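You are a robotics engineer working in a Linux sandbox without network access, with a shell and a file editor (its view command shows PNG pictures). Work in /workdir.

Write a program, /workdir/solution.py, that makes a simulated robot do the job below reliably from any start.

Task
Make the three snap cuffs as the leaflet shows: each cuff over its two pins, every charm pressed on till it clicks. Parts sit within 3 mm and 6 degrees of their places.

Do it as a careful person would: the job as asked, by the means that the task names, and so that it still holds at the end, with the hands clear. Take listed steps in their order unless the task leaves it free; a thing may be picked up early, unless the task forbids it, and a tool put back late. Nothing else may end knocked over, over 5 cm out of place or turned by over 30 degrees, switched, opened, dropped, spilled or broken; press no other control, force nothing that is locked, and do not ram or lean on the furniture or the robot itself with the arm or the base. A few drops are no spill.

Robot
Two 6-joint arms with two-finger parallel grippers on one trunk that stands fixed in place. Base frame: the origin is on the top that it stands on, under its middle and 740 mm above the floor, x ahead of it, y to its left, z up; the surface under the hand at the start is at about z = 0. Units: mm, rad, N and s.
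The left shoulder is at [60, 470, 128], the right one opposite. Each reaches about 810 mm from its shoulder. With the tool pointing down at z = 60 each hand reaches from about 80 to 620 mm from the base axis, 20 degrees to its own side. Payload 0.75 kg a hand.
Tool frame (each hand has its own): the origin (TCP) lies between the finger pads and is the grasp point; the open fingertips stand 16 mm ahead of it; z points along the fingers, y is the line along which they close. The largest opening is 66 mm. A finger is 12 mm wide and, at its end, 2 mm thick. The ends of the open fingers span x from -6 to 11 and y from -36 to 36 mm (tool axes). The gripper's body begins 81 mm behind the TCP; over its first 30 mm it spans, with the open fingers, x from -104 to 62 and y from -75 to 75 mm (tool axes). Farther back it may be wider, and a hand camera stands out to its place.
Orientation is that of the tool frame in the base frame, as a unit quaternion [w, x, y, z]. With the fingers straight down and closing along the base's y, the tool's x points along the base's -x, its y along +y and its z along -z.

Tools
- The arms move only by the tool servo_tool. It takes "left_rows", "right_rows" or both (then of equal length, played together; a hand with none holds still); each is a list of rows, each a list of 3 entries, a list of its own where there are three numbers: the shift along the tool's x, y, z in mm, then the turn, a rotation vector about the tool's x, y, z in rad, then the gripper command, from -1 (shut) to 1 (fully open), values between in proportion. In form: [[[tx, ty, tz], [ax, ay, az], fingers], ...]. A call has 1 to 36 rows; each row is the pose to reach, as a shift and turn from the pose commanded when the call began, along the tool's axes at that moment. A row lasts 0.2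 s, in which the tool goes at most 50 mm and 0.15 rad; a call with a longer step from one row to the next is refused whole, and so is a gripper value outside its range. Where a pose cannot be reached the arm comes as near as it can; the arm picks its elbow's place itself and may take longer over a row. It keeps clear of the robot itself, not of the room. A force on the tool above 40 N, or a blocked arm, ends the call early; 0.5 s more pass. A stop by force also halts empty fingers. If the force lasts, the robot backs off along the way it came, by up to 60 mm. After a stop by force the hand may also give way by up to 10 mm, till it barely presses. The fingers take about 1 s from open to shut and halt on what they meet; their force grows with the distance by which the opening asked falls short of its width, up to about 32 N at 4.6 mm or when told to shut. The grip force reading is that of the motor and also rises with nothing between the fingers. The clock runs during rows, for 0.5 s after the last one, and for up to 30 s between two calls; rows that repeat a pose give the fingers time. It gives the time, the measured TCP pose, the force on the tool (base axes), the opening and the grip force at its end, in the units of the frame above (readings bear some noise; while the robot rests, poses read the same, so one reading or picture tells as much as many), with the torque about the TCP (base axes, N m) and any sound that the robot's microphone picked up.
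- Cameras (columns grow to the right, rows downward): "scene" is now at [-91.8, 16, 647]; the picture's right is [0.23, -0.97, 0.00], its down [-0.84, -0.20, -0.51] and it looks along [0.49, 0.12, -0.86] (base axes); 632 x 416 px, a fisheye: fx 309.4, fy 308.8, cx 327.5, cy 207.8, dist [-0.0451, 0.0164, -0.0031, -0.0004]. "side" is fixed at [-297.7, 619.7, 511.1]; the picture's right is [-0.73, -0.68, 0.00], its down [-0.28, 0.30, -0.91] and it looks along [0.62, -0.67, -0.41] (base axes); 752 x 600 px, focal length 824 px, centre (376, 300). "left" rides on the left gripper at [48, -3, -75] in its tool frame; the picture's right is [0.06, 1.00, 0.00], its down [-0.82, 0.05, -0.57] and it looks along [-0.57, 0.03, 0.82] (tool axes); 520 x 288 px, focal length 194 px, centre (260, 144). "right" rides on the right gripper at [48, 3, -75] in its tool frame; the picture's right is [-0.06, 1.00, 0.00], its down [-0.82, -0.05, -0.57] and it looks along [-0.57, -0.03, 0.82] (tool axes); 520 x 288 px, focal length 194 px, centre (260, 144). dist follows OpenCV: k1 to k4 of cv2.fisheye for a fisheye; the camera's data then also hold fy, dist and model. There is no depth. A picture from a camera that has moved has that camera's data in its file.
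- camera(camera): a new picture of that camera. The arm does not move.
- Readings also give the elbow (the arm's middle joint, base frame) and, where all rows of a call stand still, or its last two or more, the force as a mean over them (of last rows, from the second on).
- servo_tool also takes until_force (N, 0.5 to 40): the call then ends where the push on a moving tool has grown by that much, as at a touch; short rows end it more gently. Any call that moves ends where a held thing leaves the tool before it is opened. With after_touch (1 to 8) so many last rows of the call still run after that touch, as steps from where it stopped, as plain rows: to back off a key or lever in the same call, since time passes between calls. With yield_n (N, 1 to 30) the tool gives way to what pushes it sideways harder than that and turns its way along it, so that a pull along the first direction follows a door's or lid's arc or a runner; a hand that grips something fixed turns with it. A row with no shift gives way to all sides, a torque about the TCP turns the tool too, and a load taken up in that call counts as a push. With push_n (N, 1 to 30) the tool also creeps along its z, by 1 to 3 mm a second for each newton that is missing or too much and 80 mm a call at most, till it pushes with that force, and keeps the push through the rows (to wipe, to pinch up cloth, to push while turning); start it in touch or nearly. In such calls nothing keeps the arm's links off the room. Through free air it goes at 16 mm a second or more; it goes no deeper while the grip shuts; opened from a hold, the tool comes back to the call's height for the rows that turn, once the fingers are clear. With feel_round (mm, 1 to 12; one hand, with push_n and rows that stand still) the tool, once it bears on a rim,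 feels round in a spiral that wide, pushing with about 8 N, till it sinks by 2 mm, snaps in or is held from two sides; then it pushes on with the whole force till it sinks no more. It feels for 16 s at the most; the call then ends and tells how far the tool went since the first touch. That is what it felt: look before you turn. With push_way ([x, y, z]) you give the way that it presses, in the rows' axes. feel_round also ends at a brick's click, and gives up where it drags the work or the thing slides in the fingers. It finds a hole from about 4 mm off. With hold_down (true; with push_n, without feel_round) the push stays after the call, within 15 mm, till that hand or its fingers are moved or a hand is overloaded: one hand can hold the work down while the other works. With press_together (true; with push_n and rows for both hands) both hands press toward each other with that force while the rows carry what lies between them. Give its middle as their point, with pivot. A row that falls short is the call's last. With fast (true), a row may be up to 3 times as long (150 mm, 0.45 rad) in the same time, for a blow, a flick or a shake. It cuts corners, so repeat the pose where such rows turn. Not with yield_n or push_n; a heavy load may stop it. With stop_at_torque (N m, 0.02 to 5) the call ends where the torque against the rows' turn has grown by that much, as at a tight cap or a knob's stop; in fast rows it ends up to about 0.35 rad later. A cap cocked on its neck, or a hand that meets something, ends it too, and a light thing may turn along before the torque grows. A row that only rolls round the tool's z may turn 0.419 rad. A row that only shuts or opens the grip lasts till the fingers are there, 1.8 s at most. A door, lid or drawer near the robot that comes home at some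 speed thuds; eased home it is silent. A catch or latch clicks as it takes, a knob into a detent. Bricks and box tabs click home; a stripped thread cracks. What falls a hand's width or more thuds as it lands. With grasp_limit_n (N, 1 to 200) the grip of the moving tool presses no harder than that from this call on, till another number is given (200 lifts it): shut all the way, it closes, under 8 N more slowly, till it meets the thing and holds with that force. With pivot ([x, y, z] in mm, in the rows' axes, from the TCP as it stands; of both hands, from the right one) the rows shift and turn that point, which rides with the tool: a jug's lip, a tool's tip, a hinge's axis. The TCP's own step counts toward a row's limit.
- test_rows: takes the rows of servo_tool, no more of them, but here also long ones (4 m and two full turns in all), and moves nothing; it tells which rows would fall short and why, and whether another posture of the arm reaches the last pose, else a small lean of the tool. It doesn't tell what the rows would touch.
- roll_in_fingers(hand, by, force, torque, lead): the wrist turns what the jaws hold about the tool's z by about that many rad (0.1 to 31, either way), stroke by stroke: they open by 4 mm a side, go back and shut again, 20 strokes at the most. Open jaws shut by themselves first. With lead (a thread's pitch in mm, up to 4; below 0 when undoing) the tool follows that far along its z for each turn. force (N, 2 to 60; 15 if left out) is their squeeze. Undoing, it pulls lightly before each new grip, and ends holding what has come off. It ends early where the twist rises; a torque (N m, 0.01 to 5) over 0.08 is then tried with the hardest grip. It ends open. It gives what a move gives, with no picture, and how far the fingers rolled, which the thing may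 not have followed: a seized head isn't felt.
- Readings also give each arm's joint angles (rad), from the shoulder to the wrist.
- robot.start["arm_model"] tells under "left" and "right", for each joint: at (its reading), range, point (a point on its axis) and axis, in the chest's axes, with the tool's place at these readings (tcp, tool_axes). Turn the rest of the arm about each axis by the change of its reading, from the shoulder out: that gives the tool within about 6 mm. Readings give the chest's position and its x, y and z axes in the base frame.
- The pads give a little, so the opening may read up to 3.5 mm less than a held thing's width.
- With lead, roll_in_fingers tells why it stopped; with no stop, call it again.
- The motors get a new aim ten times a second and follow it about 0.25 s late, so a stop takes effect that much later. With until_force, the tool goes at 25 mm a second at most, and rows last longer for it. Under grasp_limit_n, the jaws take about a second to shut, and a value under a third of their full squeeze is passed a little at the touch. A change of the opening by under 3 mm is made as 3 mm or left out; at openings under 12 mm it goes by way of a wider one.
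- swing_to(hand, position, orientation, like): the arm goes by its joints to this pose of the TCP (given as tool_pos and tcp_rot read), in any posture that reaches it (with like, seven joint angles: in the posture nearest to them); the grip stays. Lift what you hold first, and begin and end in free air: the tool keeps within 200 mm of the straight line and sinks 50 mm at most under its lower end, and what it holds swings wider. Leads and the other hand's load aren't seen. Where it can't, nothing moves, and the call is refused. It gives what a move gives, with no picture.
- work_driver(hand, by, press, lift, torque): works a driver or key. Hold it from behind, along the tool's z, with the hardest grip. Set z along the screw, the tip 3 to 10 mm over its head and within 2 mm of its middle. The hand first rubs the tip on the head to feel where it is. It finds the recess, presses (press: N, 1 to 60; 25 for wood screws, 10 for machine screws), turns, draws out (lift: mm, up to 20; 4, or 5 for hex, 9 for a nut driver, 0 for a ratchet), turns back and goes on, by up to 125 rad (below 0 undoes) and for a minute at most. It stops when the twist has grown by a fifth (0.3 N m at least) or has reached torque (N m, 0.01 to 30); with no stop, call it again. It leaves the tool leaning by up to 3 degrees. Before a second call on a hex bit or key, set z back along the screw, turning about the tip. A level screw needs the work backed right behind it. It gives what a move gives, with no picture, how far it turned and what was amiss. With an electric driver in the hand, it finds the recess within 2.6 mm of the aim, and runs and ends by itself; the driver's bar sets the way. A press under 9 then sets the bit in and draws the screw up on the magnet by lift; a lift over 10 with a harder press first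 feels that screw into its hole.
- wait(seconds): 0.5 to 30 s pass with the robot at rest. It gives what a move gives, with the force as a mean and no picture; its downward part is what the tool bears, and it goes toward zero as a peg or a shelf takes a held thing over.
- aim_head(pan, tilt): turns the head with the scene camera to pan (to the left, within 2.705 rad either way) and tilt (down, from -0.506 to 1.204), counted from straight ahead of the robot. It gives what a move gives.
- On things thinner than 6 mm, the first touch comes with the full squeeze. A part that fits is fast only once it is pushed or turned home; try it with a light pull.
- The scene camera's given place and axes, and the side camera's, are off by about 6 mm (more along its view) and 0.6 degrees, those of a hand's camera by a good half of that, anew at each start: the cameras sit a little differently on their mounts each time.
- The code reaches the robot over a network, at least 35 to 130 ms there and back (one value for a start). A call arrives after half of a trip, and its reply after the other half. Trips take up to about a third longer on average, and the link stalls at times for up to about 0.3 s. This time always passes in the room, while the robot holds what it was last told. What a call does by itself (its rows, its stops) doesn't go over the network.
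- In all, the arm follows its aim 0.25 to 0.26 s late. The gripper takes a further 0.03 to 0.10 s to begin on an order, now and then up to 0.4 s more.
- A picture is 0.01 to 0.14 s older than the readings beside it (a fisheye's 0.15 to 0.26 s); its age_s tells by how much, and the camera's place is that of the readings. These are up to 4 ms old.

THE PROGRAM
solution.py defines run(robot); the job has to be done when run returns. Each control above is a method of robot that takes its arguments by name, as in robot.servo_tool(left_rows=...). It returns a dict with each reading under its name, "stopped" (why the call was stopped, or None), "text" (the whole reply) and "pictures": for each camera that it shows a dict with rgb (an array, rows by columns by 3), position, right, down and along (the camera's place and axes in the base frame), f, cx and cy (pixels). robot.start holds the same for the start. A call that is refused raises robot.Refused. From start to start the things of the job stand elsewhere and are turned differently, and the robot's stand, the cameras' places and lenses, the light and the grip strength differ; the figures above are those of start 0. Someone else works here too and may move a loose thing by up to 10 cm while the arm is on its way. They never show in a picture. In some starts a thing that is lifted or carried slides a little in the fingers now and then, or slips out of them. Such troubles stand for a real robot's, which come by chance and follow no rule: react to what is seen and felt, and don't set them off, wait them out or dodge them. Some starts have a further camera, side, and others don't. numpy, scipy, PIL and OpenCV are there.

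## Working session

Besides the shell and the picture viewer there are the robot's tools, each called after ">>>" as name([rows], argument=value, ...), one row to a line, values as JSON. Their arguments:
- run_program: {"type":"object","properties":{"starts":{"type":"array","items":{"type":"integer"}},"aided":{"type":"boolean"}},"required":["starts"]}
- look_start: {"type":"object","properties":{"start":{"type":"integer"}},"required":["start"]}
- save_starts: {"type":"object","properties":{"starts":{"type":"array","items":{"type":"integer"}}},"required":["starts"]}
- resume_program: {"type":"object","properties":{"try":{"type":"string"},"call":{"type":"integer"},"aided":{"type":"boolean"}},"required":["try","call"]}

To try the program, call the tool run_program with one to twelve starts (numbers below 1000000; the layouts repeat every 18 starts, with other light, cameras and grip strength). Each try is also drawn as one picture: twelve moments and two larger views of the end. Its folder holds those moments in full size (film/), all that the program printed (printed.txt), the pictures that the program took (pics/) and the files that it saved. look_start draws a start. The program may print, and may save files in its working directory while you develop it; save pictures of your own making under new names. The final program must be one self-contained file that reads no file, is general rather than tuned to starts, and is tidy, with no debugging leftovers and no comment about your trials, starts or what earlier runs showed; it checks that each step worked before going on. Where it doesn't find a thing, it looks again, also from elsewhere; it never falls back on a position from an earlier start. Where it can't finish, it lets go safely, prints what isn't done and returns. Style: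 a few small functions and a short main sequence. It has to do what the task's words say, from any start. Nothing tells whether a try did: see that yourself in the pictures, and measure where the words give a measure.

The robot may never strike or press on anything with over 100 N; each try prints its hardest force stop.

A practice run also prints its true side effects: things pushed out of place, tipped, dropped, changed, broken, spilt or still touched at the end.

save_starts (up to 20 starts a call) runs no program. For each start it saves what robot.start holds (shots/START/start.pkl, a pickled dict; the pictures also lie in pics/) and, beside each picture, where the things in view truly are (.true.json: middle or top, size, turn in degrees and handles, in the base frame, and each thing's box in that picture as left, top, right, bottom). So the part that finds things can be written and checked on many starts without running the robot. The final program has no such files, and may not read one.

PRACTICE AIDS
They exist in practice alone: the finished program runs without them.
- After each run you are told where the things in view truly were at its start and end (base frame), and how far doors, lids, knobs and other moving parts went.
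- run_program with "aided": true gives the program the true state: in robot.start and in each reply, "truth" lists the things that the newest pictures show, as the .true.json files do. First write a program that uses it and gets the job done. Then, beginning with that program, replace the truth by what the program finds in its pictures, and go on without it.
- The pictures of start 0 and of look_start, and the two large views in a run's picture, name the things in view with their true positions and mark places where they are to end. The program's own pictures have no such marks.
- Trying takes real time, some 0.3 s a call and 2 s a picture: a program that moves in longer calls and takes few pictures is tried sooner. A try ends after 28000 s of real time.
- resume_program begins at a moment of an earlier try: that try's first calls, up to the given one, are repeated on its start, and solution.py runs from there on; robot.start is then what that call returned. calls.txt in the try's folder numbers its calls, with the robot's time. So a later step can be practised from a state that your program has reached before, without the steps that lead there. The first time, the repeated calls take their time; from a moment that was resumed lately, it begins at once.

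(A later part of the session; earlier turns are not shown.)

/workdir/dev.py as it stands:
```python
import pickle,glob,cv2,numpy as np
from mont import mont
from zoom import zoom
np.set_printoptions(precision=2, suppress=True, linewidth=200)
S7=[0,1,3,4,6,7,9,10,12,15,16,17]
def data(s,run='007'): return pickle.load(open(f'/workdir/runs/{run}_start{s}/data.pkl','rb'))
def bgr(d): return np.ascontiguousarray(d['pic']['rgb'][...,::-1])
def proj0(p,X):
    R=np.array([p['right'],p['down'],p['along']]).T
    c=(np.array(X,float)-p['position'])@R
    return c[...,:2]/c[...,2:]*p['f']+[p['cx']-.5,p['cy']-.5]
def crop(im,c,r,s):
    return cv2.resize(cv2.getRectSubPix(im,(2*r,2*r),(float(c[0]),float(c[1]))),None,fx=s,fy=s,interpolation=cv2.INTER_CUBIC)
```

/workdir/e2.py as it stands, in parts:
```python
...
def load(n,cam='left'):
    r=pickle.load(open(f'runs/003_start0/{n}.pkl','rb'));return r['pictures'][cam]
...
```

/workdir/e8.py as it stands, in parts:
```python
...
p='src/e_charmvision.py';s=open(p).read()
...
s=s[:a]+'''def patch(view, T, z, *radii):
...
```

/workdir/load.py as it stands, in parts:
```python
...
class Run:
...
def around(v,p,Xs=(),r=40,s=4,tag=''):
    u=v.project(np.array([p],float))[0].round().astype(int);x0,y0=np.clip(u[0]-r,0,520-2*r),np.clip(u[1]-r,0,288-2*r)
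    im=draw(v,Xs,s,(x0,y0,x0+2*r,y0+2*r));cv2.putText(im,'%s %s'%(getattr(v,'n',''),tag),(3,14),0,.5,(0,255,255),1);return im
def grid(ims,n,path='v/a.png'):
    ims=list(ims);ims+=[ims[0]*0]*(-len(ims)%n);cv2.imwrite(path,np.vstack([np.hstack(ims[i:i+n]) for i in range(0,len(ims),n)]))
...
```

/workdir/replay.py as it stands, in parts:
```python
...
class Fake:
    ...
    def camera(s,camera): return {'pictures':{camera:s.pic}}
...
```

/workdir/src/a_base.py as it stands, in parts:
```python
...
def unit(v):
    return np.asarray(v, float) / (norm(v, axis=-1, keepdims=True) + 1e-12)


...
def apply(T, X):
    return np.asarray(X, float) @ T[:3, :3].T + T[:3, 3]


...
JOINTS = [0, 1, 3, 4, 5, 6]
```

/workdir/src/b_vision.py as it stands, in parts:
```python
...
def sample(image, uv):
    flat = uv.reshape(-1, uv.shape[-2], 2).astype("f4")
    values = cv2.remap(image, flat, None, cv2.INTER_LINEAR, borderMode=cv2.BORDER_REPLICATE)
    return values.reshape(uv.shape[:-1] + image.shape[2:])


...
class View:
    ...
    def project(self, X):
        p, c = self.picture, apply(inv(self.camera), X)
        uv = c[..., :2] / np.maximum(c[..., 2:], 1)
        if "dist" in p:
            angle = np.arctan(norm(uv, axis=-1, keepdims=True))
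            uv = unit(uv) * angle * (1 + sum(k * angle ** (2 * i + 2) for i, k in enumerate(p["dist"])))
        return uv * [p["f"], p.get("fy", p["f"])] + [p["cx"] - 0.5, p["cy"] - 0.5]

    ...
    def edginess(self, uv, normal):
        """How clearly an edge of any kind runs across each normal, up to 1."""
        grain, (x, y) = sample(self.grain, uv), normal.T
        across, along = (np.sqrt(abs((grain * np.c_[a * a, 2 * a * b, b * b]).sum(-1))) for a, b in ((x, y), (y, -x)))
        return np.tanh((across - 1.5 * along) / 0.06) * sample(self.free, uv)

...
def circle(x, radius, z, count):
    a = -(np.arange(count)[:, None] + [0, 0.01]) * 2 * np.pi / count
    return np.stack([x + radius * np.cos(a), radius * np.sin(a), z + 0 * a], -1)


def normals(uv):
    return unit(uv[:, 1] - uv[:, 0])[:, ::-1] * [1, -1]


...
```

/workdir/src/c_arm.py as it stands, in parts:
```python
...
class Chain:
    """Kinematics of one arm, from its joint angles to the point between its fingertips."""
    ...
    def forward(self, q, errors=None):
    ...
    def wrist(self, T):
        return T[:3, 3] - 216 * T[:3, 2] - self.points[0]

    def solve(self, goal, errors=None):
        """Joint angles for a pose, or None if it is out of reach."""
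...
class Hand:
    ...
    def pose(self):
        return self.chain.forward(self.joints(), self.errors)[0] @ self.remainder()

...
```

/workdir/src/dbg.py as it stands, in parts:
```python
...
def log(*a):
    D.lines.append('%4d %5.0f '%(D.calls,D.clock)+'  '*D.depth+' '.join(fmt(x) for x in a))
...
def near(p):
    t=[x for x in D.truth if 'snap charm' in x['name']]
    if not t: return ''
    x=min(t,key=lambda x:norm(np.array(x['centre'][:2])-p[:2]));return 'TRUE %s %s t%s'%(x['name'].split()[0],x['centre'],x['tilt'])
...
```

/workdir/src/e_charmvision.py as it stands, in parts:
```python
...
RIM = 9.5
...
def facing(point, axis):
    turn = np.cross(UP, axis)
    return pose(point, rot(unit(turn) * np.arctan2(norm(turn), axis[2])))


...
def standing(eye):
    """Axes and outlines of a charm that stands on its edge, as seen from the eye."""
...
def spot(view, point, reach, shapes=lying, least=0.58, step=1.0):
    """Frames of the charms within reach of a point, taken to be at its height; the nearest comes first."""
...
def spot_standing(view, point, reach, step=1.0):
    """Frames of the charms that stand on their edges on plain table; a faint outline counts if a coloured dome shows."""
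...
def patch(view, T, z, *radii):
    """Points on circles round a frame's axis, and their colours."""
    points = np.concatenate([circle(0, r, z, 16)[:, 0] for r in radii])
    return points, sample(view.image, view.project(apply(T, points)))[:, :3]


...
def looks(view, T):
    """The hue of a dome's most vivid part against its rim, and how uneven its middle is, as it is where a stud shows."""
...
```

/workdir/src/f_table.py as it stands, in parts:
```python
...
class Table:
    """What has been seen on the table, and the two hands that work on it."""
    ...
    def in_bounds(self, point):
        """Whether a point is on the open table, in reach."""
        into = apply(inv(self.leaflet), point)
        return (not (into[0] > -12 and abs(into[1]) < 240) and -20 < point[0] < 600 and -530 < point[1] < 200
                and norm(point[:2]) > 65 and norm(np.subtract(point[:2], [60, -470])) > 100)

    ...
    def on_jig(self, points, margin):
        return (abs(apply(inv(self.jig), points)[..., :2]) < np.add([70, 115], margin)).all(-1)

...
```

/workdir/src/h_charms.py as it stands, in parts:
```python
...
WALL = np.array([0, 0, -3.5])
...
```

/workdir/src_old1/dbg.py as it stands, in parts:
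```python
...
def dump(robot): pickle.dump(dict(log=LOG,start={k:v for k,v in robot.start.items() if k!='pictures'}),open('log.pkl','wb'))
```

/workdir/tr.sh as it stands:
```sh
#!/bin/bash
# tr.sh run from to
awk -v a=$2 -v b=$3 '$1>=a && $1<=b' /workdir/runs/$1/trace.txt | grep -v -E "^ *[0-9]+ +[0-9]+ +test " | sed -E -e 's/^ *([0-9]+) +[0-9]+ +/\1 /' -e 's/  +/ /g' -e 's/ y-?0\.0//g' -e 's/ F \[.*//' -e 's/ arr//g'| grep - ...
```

```bash
cd /workdir; cat > t.py <<'E'
from load import *
import sys
d=pickle.load(open('runs/038_start204/log.pkl','rb'));side='left'
ch=Chain(d['start'],side);S=[s for s in d['sends'] if s['side']==side and 385<s['n']<434]
np.set_printoptions(precision=1)
for a,b in zip(S,S[1:]):
    q0,q1=(np.array(s['r'][side+'_joint angles'])[JOINTS] for s in (a,b))
    qa=ch.solve(b['aim'])
    reach=norm(ch.wrist(ch.forward(q1)[0])[:2]);rest=np.array([0, 0.0146 - 5.6e-5 * reach, 0, 0, 0, 0])
    print(b['n'],'%.0f %.0f'%(reach,norm(ch.wrist(ch.forward(q1)[0]))),b['pose'][:3,3],np.round(q1[:3],2).tolist(),'dq',1000*(q1-q0)[:3],'off',None if qa is None else 1000*(q1-(qa-rest))[:3],b['r'][side+'_force'])
print(ch.low,ch.high)
E
python t.py 2>/dev/null; grep -E "test " runs/038_start204/trace.txt | head; grep ">>" runs/038_start204/trace.txt | grep -v snap
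```

```text
387 554 579 [297.2 -11.8  30.6] [1.09, 0.82, 0.89] dq [0. 0. 0.] off [ -0.  -14.1  -8.2] [2.5, -4.8, 2.6]
388 554 578 [297.2 -10.8  29.3] [1.09, 0.82, 0.89] dq [0. 0. 6.] off [ -0.  -18.9  -4.7] [4.0, -7.4, 6.7]
389 554 578 [297.2 -10.9  29.2] [1.09, 0.82, 0.89] dq [0. 2. 0.] off [ -0.  -21.7  -7.3] [-3.9, 7.9, 4.8]
390 554 578 [297.2 -10.9  29.2] [1.09, 0.82, 0.89] dq [0. 0. 0.] off [ -0.  -26.6  -9.8] [-3.9, 9.3, 5.7]
391 554 578 [297.2 -10.8  29.1] [1.09, 0.82, 0.89] dq [0. 0. 0.] off [ -0.  -31.4 -12.4] [2.5, -3.6, 11.8]
392 554 578 [297.2 -10.8  28.9] [1.09, 0.82, 0.89] dq [0. 0. 0.] off [ -0.  -36.2 -14.9] [6.0, -11.4, 16.4]
393 554 578 [297.2 -10.9  28.9] [1.09, 0.82, 0.89] dq [0. 0. 0.] off [ -0.  -41.  -17.5] [-4.8, 8.9, 11.2]
394 554 578 [296.8 -10.6  28.5] [1.09, 0.82, 0.89] dq [ 0.  0. -2.] off [ -0.  -45.8 -22. ] [-2.1, 3.2, 15.1]
395 555 578 [296.8 -10.5  27. ] [1.09, 0.83, 0.89] dq [0. 3. 0.] off [ -0.  -47.7 -24.5] [-4.6, 10.0, 14.0]
396 555 579 [296.8 -10.2  27.4] [1.09, 0.83, 0.89] dq [ 0.  0. -2.] off [ 0.  0. -2.] [-4.9, 8.8, -3.5]
397 555 578 [297.  -10.1  25.8] [1.09, 0.83, 0.9] dq [0. 0. 5.] off [0. 0. 3.] [7.0, -13.5, 0.4]
398 554 588 [298.2 -11.6  60.1] [1.09, 0.81, 0.82] dq [  0. -21. -75.] off [ 0.  -4.2 -5.8] [-8.3, 16.1, -2.8]
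400 573 602 [421.3  -7.9  54.5] [0.91, 0.93, 0.62] dq [-183.  123. -197.] off [  2.8  16.9 -21.4] [-4.0, 5.2, -2.6]
403 573 602 [462.3  28.4  51.2] [0.81, 0.93, 0.62] dq [-96.   3.   2.] off [3.5 1.4 3.2] [-3.0, 2.5, -2.9]
406 571 604 [379.  -38.   65.6] [1.0, 0.92, 0.61] dq [185. -16. -16.] off [ -3.   -6.1 -26.6] [2.3, -2.4, 3.3]
409 574 593 [420.7  -4.6  15.8] [0.9, 0.95, 0.71] dq [-93.  33.  98.] off [ 0.8 15.9 15.6] [9.4, -11.6, -1.9]
410 574 593 [420.7  -4.6  16.2] [0.9, 0.95, 0.71] dq [0. 0. 0.] off [ 0.8 15.9 10.8] [7.1, -9.5, -2.6]
412 572 590 [422.4  -5.7  12.8] [0.9, 0.94, 0.74] dq [  0. -12.  35.] off [ 0.8 -4.3 17.3] [-0.2, 0.6, -1.5]
413 573 592 [422.2  -6.   17.3] [0.9, 0.94, 0.73] dq [  0.   0. -14.] off [ 0.8 -3.8  4.5] [-3.9, 4.8, -1.8]
414 572 591 [421.6  -4.8  14.2] [0.9, 0.94, 0.74] dq [0. 0. 9.] off [ 0.4 -4.1 16.4] [-8.2, 9.8, -4.3]
415 573 591 [423.1  -6.1  12.9] [0.9, 0.94, 0.73] dq [ 0.  7. -7.] off [-0.2  2.3  8. ] [12.2, -14.4, -0.4]
416 573 592 [423.   -7.7  15.6] [0.9, 0.94, 0.72] dq [ 0.  0. -7.] off [0.2 1.  2. ] [8.8, -11.0, 0.2]
417 576 593 [426.  -10.4   7. ] [0.9, 0.97, 0.7] dq [  0.  25. -20.] off [ 0.5 -0.1 -8. ] [-4.0, 3.6, -1.0]
418 576 593 [426.6 -11.   11.2] [0.9, 0.96, 0.7] dq [ 0. -6. -3.] off [ -0.4  -1.5 -19.3] [-12.2, 14.7, -1.9]
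419 577 592 [425.1  -9.4   3.1] [0.9, 0.97, 0.71] dq [-1.  9.  7.] off [ -1.2   7.3 -10.6] [8.9, -10.6, 0.8]
420 576 592 [425.3  -8.8   2.6] [0.9, 0.97, 0.71] dq [1. 0. 3.] off [ 0.5  6.6 -5.4] [3.9, -4.3, -0.9]
421 576 591 [424.2  -8.7   2.3] [0.9, 0.97, 0.72] dq [-1. -5. 13.] off [-0.8 -0.2  9.9] [6.4, -9.3, 1.3]
422 576 591 [425.5  -8.2   3.3] [0.9, 0.97, 0.72] dq [ 0.  0. -4.] off [-0.2 -0.1  3.3] [-10.3, 12.5, -3.0]
423 576 591 [424.9  -8.7   2.2] [0.9, 0.97, 0.72] dq [0. 0. 5.] off [-1.  -2.  13.2] [-3.0, 2.7, -1.8]
424 575 591 [424.7  -7.9   2. ] [0.9, 0.96, 0.72] dq [ 0. -2.  0.] off [-0.8 -1.5  6.9] [12.1, -16.4, 2.4]
425 574 591 [425.1  -8.4   6.6] [0.9, 0.96, 0.73] dq [ 0. -9.  4.] off [-1.2 -7.2  8.6] [7.7, -9.3, 0.7]
426 574 591 [424.9  -8.3   6.5] [0.9, 0.96, 0.73] dq [0. 0. 2.] off [-1.2 -7.2  8.7] [7.3, -9.4, 1.1]
427 575 596 [424.6  -7.3  26.1] [0.9, 0.95, 0.68] dq [  0.  -7. -55.] off [-0.   6.3  2.8] [-2.9, 2.8, -4.7]
429 482 519 [299.4  17.9  63.2] [1.06, 0.51, 1.36] dq [ 157. -443.  683.] off [-1.  -0.9 -1.6] [-0.6, 3.2, -2.3]
431 476 505 [296.5  22.9  37.7] [1.06, 0.52, 1.43] dq [ 0. 11. 71.] off [ 1.4  1.1 -4.7] [0.2, -0.5, -1.2]
432 476 505 [296.1  23.8  37.5] [1.06, 0.52, 1.43] dq [0. 0. 0.] off [ 1.2  1.1 -1.5] [4.0, -7.5, 0.4]
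433 474 502 [297.1  23.7  34.2] [1.06, 0.52, 1.44] dq [-2.  0. 16.] off [-1.1 -8.9  3.9] [-1.2, 0.8, 0.6]
[-3.  -1.7  0.1 -3.   0.4 -3. ] [1.3 1.1 3.  3.  2.1 3. ]
```

```bash
cd /workdir; grep -E "inspect ->.*TRUE red" runs/038_start205/trace.txt | cut -c1-150; grep -E "survey ->" runs/038_start205/trace.txt | cut -c1-420; cat > t.py <<'E'
from load import *
R=Run('038_start205');p=np.array([318.5,-165,9.5]);ims=[]
for n in sorted(R.looks):
    if n<429: continue
    l=R.looks[n]
    if norm(l['camera'][:3,3]-p)>230: continue
    v=R.v(n);uv=v.project(p[None])
    if sample(v.free,uv)[0]<.9 or apply(inv(v.camera),p)[2]<40: continue
    ims.append(around(v,p,r=30,s=3,tag='%.0f'%norm(l['camera'][:3,3]-p)))
print(len(ims));grid(ims[:35],7)
E
python t.py
```

```text
 269   431     inspect -> Charm(red T(65.5 -128.0 9.5 y0.0 t0) n2) TRUE red [67.0, -132.0, 7.0] t0
 376   572     inspect -> Charm(red T(324.6 -134.9 9.5 y-0.4 t22) n3) TRUE red [325.0, -138.0, 7.0] t23
 403   607     inspect -> Charm(upside down T(324.7 -133.7 6.5 y-13.1 t63) n2) TRUE red [324.0, -137.0, 10.0] t90
 531   814     inspect -> None TRUE red [319.0, -167.0, 10.0] t90
 565   855     inspect -> None TRUE red [305.0, -60.0, 31.0] t0
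 568   858     inspect -> None TRUE red [305.0, -60.0, 31.0] t0
 676  1022     inspect -> None TRUE red [319.0, -167.0, 10.0] t90
 679  1024     inspect -> None TRUE red [319.0, -167.0, 10.0] t90
 922  1349     inspect -> None TRUE red [319.0, -167.0, 10.0] t90
 999  1481     inspect -> None TRUE red [319.0, -167.0, 10.0] t90
1002  1485     inspect -> None TRUE red [319.0, -167.0, 10.0] t90
1190  1761     inspect -> None TRUE red [305.0, -60.0, 31.0] t0
1308  1957     inspect -> None TRUE red [319.0, -167.0, 10.0] t90
1311  1960     inspect -> None TRUE red [319.0, -167.0, 10.0] t90
1322  1975     inspect -> None TRUE red [305.0, -60.0, 31.0] t0
1562  2319     inspect -> None TRUE red [305.0, -60.0, 31.0] t0
1565  2322     inspect -> None TRUE red [305.0, -60.0, 31.0] t0
1692  2537     inspect -> None TRUE red [305.0, -60.0, 31.0] t0
1701  2544     inspect -> None TRUE red [305.0, -60.0, 31.0] t0
   7    12 survey -> v7 T(304.0 -8.0 0.0 y0.0 t0) (66,-132,0.0) (104,26,0.0) (182,-76,0.0) (302,118,0.4) (304,-134,0.4) (326,-372,0.0) (328,-138,0.1) (358,150,0.3) (394,186,0.2) (420,80,0.0) (434,-194,0.0) (442,-114,0.0) (464,12,0.0) (496,-306,0.0)
 391   595 survey -> v391 T(304.0 -8.0 0.0 y0.0 t0) (268,-26,0.4) (268,10,0.4) (280,-26,0.4) (280,10,0.4) (280,48,0.6) (302,-134,0.4) (302,118,0.4) (314,-84,0.6) (316,44,0.4) (318,-100,0.6) (332,-138,0.0) (420,80,0.0) (434,-194,0.0) (464,12,0.0)
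 528   810     survey -> v528 T(304.0 -8.0 0.0 y0.0 t0) (174,-206,0.0) (302,118,0.4) (304,-134,0.4) (304,-106,0.6) (314,-84,0.6) (314,-44,0.5) (316,46,0.4) (318,-100,0.6) (328,-168,0.0) (372,8,0.5) (420,80,0.0) (464,12,0.0)
 858  1271 survey -> v858 T(304.0 -8.0 0.0 y0.0 t0) (174,-206,0.0) (302,-134,0.4) (318,44,0.4) (420,80,0.0) (464,12,0.0)
 889  1309     survey -> v889 T(304.0 -8.0 0.0 y0.0 t0) (174,-206,0.0) (302,-134,0.4) (314,-82,0.6) (318,46,0.4) (420,80,0.0) (464,12,0.0)
1161  1726 survey -> v1161 T(304.0 -8.0 0.0 y0.0 t0) (174,-206,0.0) (282,-60,0.6) (316,46,0.4) (344,146,0.2) (374,-62,0.7) (374,50,0.7) (420,80,0.0) (464,12,0.0)
1203  1784     survey -> v1203 T(304.0 -8.0 0.0 y0.0 t0) (174,-206,0.0) (230,186,0.3) (314,-82,0.6) (316,46,0.4) (318,-100,0.7) (420,78,0.0) (464,14,0.0)
1491  2228 survey -> v1491 T(304.0 -8.0 0.0 y0.0 t0) (174,-206,0.0) (314,-84,0.6) (316,46,0.4) (420,80,0.0) (464,12,0.0)
1522  2266     survey -> v1522 T(304.0 -8.0 0.0 y0.0 t0) (174,-206,0.0) (314,-82,0.6) (316,46,0.4) (318,-100,0.7) (420,80,0.0) (464,12,0.0)
27
```

View /workdir/v/a.png

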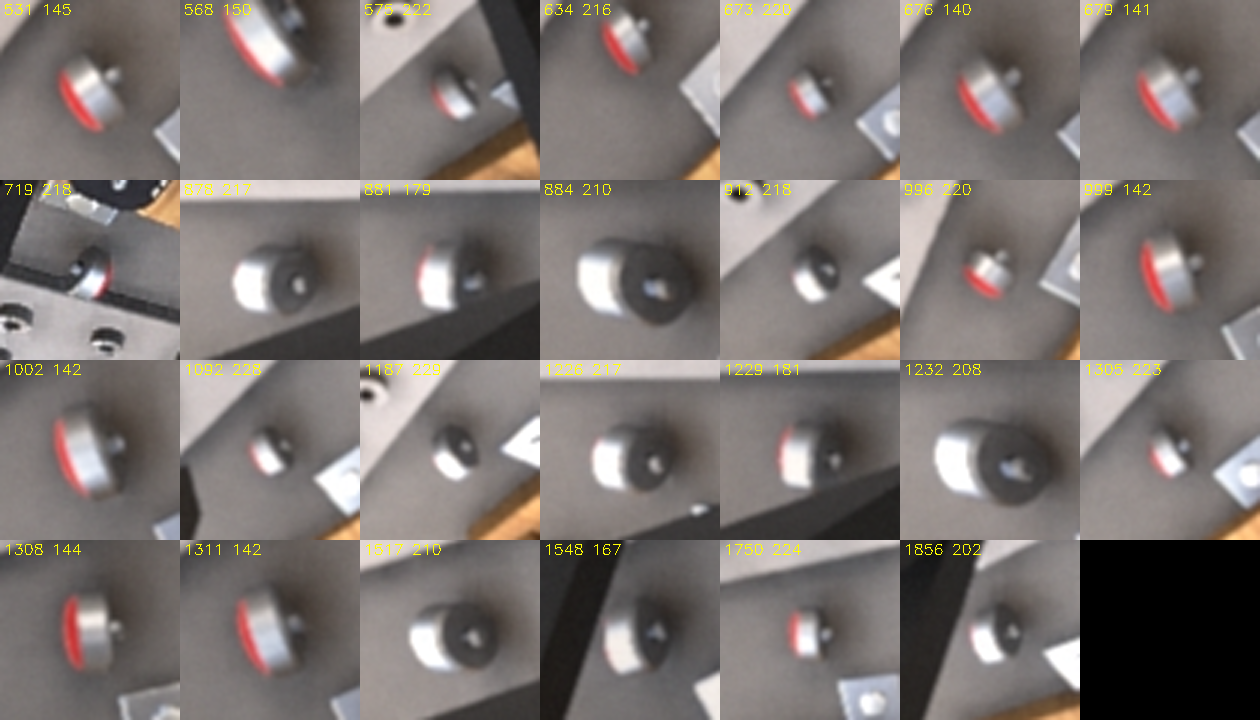

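```bash
cd /workdir; ./tr.sh 038_start205 529 532 park 200;./tr.sh 038_start205 673 680 "park|spot.*\[\]" 200 | tail; cat > t.py <<'E'
from load import *
R=Run('038_start205');p=np.array([318.5,-165,9.5]);ims=[]
for n in (531,676,679,999,1002,1308,1311):
    v=R.v(n)
    def busy(T):
        around = v.project(circle(0, 21, 0, 40)[:, 0] + T[:3, 3])
        return np.sqrt(np.percentile(sample(v.grain, around)[:, ::2].sum(1) * sample(v.free, around), 90))
    def col(T):
        return [np.percentile(patch(v, pose(T[:3, 3]), 0, *radii)[1].std(1), 90) for radii in ((19, 21), (2, 4, 6, 8))]
    for least in (.35,.18):
        S=spot(v,p,22,standing,least)
        print(n,least,[(T[:3,3]-p,T[:2,2],round(busy(T),3),np.round(col(T),2)) for T in S[:2]])
    print(spot_standing(v,p,22))
    T=S[0]
    ims.append(around(v,p,[apply(T,circle(0,9.5,0,30)),apply(T,circle(0,9.5,-6.5,30))],r=30,s=5))
grid(ims,4)
E
python t.py
```

```text
530 move T(330.7 -165.0 57.0 y-131.6 t0) miss [-2.6 3.4 -0.1 0.7 0.5 -0.2]
530 approach -> R yaw 48 (0) lean 0
531 spot -> v531 []
531 spot -> v531 [] standing
531 spot -> v531 [[-13. 8. 0.] [-16. -20. 0.] [ 21. -17. 0.]] standing
531 inspect -> None TRUE red [319.0, -167.0, 10.0] t90
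531 inspect [464. 12. 12.]
676 spot -> v673 [[-17.5 5. 0. ]] lying
676 rim -> [v673] T(321.3 -164.2 9.3 y5.1 t46) [-1.2 0.8 -0.2] 0.64
676 spot -> v673 [[ 5. -16. 0.] [-14.5 -17.5 0. ] [ 21.5 -13. 0. ]] standing
676 inspect [ 321.3 -164.2 9.3]
678 approach -> R yaw 49 (0) lean 0
679 spot -> v679 [[-7. -2. 0.]] standing
679 spot -> v679 [[-7. -2. 0.] [-14. 22. 0.] [ 17. -22. 0.]] standing
679 inspect -> None TRUE red [319.0, -167.0, 10.0] t90
679 spot -> v673 [[21.5 5. 0. ] [21.5 21.5 0. ]] standing
679 spot -> v673 [[21.5 5. 0. ] [ 14. -22. 0.] [21.5 21.5 0. ]] standing
531 0.35 [(array([-4.,  3.,  0.]), array([-0.99,  0.11]), np.float32(0.071), array([0.04, 0.07], dtype=float32))]
531 0.18 [(array([-4.,  3.,  0.]), array([-0.99,  0.11]), np.float32(0.071), array([0.04, 0.07], dtype=float32)), (array([-16.,   9.,   0.]), array([ 0.07, -0.99]), np.float32(0.175), array([0.06, 0.05], dtype=float32))]
[]
676 0.35 []
676 0.18 [(array([-5., -2.,  0.]), array([-0.98,  0.16]), np.float32(0.345), array([0.04, 0.07], dtype=float32)), (array([ 18., -22.,   0.]), array([ 0.01, -0.99]), np.float32(0.355), array([0.04, 0.03], dtype=float32))]
[]
679 0.35 []
679 0.18 [(array([-4., -2.,  0.]), array([-0.98,  0.18]), np.float32(0.33), array([0.03, 0.07], dtype=float32)), (array([ 20., -21.,   0.]), array([ 0.16, -0.98]), np.float32(0.229), array([0.04, 0.03], dtype=float32))]
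[]
999 0.35 [(array([-4.,  3.,  0.]), array([-0.99,  0.1 ]), np.float32(0.062), array([0.03, 0.07], dtype=float32))]
999 0.18 [(array([-4.,  3.,  0.]), array([-0.99,  0.1 ]), np.float32(0.062), array([0.03, 0.07], dtype=float32)), (array([ 14., -22.,   0.]), array([ 0.07, -0.99]), np.float32(0.318), array([0.04, 0.03], dtype=float32))]
[]
1002 0.35 [(array([-4., -2.,  0.]), array([-0.97,  0.22]), np.float32(0.193), array([0.03, 0.06], dtype=float32))]
1002 0.18 [(array([-4., -2.,  0.]), array([-0.97,  0.22]), np.float32(0.193), array([0.03, 0.06], dtype=float32)), (array([-16.,  11.,   0.]), array([-0.05, -0.99]), np.float32(0.153), array([0.04, 0.04], dtype=float32))]
[]
1308 0.35 []
1308 0.18 [(array([-4.,  2.,  0.]), array([-0.99,  0.12]), np.float32(0.068), array([0.03, 0.06], dtype=float32)), (array([ 8., 22.,  0.]), array([ 0.05, -0.99]), np.float32(0.309), array([0.26, 0.03], dtype=float32))]
[]
1311 0.35 [(array([-4., -2.,  0.]), array([-0.97,  0.21]), np.float32(0.262), array([0.03, 0.06], dtype=float32))]
1311 0.18 [(array([-4., -2.,  0.]), array([-0.97,  0.21]), np.float32(0.262), array([0.03, 0.06], dtype=float32)), (array([-18.,  10.,   0.]), array([-0.04, -0.99]), np.float32(0.2), array([0.04, 0.03], dtype=float32))]
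[]
```

View /workdir/v/a.png

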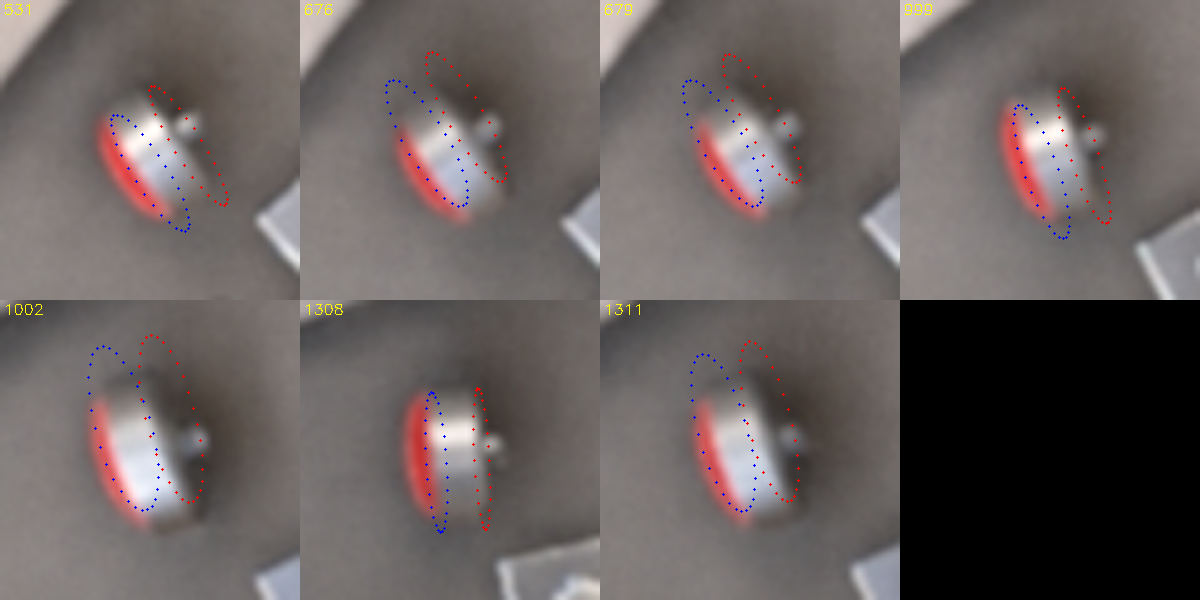

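```bash
cd /workdir; nproc; cat > t.py <<'E'
from load import *
import multiprocessing as mp,os
def job(a):
    name,ns=a;R=Run(name);out=[]
    t=Table.__new__(Table);t.jig=R.jig;t.leaflet=R.d['leaflet'];t.cuffs={};t.laid=[];t.socket=np.zeros(3)
    true=np.array([305,-10]) if R.jig[0,3]>280 else np.array([255,-60]);off=R.jig[:2,3]-true
    pieces=np.array([[x,y,RIM] for y in range(-490,200,40) for x in range(20,600,40) if t.in_bounds([x,y,0])])
    for n in ns:
        v=R.v(n);ch=[x for x in v.truth if 'snap charm' in x['name']]
        corners=v.project(pieces[:,None]+circle(0,30,0,8)[:,0])
        shown=(norm(pieces-v.camera[:3,3],axis=1)<230)&(sample(v.free,corners).min(1)>.5)
        for p in pieces[shown]:
            if t.on_jig(p,0): continue
            for T in spot(v,p,22,standing,.18,1.5):
                if t.on_jig(T[:3,3],8): continue
                c=apply(T,WALL)
                x=min(ch,key=lambda x:norm(x['centre'][:2]+off-c[:2])) if ch else None
                d=norm(x['centre'][:2]+off-c[:2]) if ch else 99
                ax,ol=zip(*standing(v.camera[:3,3]-p));o=ol[int(np.argmax(np.array(ax)@T[:3,2]))]
                sc=v.edginess(v.project(T[:3,3]+o[:,0]),normals(v.project(o+T[:3,3]))).mean()
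                out.append(dict(run=name,n=n,T=T,d=d,tilt=x and x['tilt'],name=x and x['name'].split()[0],score=float(sc),dist=norm(c-v.camera[:3,3])))
    return out
jobs=[]
for f in sorted(glob.glob('runs/0[23]*/log.pkl')):
    name=f.split('/')[1]
    if int(name[:3])<28: continue
    try: R=Run(name)
    except Exception: continue
    if len(R.files)!=len(R.looks): continue
    edge=[n for n,l in R.looks.items() if any('snap charm' in x['name'] and 70<x['tilt']<110 and norm(x['centre']-l['camera'][:3,3])<230 for x in l['truth'])]
    rest=[n for n in R.looks if n not in edge and n>100 and R.looks[n]['width']>25]
    rng=np.random.default_rng(0)
    ns=list(rng.permutation(edge)[:30])+list(rng.permutation(rest)[:3 if len(rest)<200 else 25])
    if edge: print(name,len(edge))
    jobs.append((name,[int(n) for n in ns]))
print(sum(len(j[1]) for j in jobs))
cv2.setNumThreads(1)
with mp.Pool(os.cpu_count()) as P: res=sum(P.map(job,jobs,1),[])
pickle.dump(res,open('edge.pkl','wb'));print(len(res))
E
OMP_NUM_THREADS=1 timeout 570 python t.py
```

```text
2
028_start7 1
030_start40 1
030_start43 1
030_start45 2
030_start52 1
030_start58 1
030_start61 1
034_start76 1
034_start79 1
034_start81 27
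034_start82 1
035_start81 2
035_start84 1
035_start88 1
035_start89 1
035_start94 1
035_start99 2
036_start100 1
036_start102 1
036_start106 1
036_start107 1
036_start89 1
038_start205 121
336
784
```

```bash
cd /workdir; cat > t.py <<'E'
from load import *
res=pickle.load(open('edge.pkl','rb'));Rs={};vs={}
seen=set();out=[]
for r in res:
    k=(r['run'],r['n']);key=k+tuple((r['T'][:2,3]/6).round())
    if key in seen: continue
    seen.add(key)
    if r['run'] not in Rs: Rs[r['run']]=Run(r['run'])
    if k not in vs: vs={k:Rs[r['run']].v(r['n'])}
    v=vs[k];T=r['T'];c=apply(T,WALL)
    g=lambda X:np.sqrt(sample(v.grain,v.project(X))[:,::2].sum(1)*sample(v.free,v.project(X)))
    r['b90']=np.percentile(g(circle(0,21,0,40)[:,0]+T[:3,3]),90)
    F=facing(c,unit(v.camera[:3,3]-c))
    ring=g(apply(F,circle(0,16,0,40)[:,0]));r['r']=np.percentile(ring,(50,70,85))
    sat=lambda F,radii:patch(v,F,0,*radii)[1].std(1)
    r['old']=np.percentile(sat(pose(T[:3,3]),(2,4,6,8)),90)-np.percentile(sat(pose(T[:3,3]),(19,21)),90)
    r['new']=np.percentile(sat(F,(3,5,6.5,8)),93)-np.percentile(sat(F,(16,19)),80)
    r['new2']=np.percentile(sat(F,(3,5,6.5,8)),93)-np.percentile(sat(F,(16,19)),90)
    r['im']=around(v,c,[apply(T,circle(0,9.5,0,16)),apply(T,circle(0,9.5,-6.5,16))],r=24,s=3)
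    r['kind']='edge' if r['d']<7 and 70<r['tilt']<110 else 'charm' if r['d']<16 else 'false'
    out.append(r)
pickle.dump(out,open('edge2.pkl','wb'))
for kind in ('edge','charm','false'):
    o=[r for r in out if r['kind']==kind];print(kind,len(o))
    for nm,f in dict(oldclear=lambda r:r['score']>.35 and r['b90']<.04,oldcol=lambda r:r['old']>.12,new=lambda r:r['new']>.12,new2=lambda r:r['new2']>.12,
      r70=lambda r:r['score']>.35 and r['r'][1]<.04,r85=lambda r:r['score']>.35 and r['r'][2]<.04,r70f=lambda r:r['score']>.25 and r['r'][1]<.04,r85f=lambda r:r['score']>.25 and r['r'][2]<.04,r85ff=lambda r:r['r'][2]<.04).items(): print('  ',nm,sum(bool(f(r)) for r in o),end='')
    print()
E
python t.py
```

```text
edge 10
   oldclear 0   oldcol 1   new 6   new2 6   r70 2   r85 0   r70f 2   r85f 0   r85ff 0
charm 130
   oldclear 45   oldcol 99   new 99   new2 97   r70 15   r85 4   r70f 19   r85f 5   r85ff 6
false 611
   oldclear 5   oldcol 6   new 6   new2 2   r70 30   r85 3   r70f 96   r85f 27   r85ff 34
```

```bash
cd /workdir; cat > t.py <<'E'
from load import *
out=pickle.load(open('edge2.pkl','rb'))
o=[r for r in out if r['d']<16 and 60<r['tilt']<120]+[r for r in out if r['kind']=='false' and (r['new2']>.12 or r['score']>.35 and r['r'][2]<.06)]
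ims=[]
for r in o[:54]:
    im=r['im'].copy();cv2.putText(im,'%s d%.0f s%.2f'%(r['run'][-3:],r['d'],r['score']),(1,125),0,.4,(0,255,255),1);cv2.putText(im,'c%.2f r%.0f %.0f %.0f'%(r['new2'],*(r['r']*1000)),(1,139),0,.4,(0,255,255),1);ims.append(im)
print(len(o));grid(ims,9)
E
python t.py
```

```text
34
```

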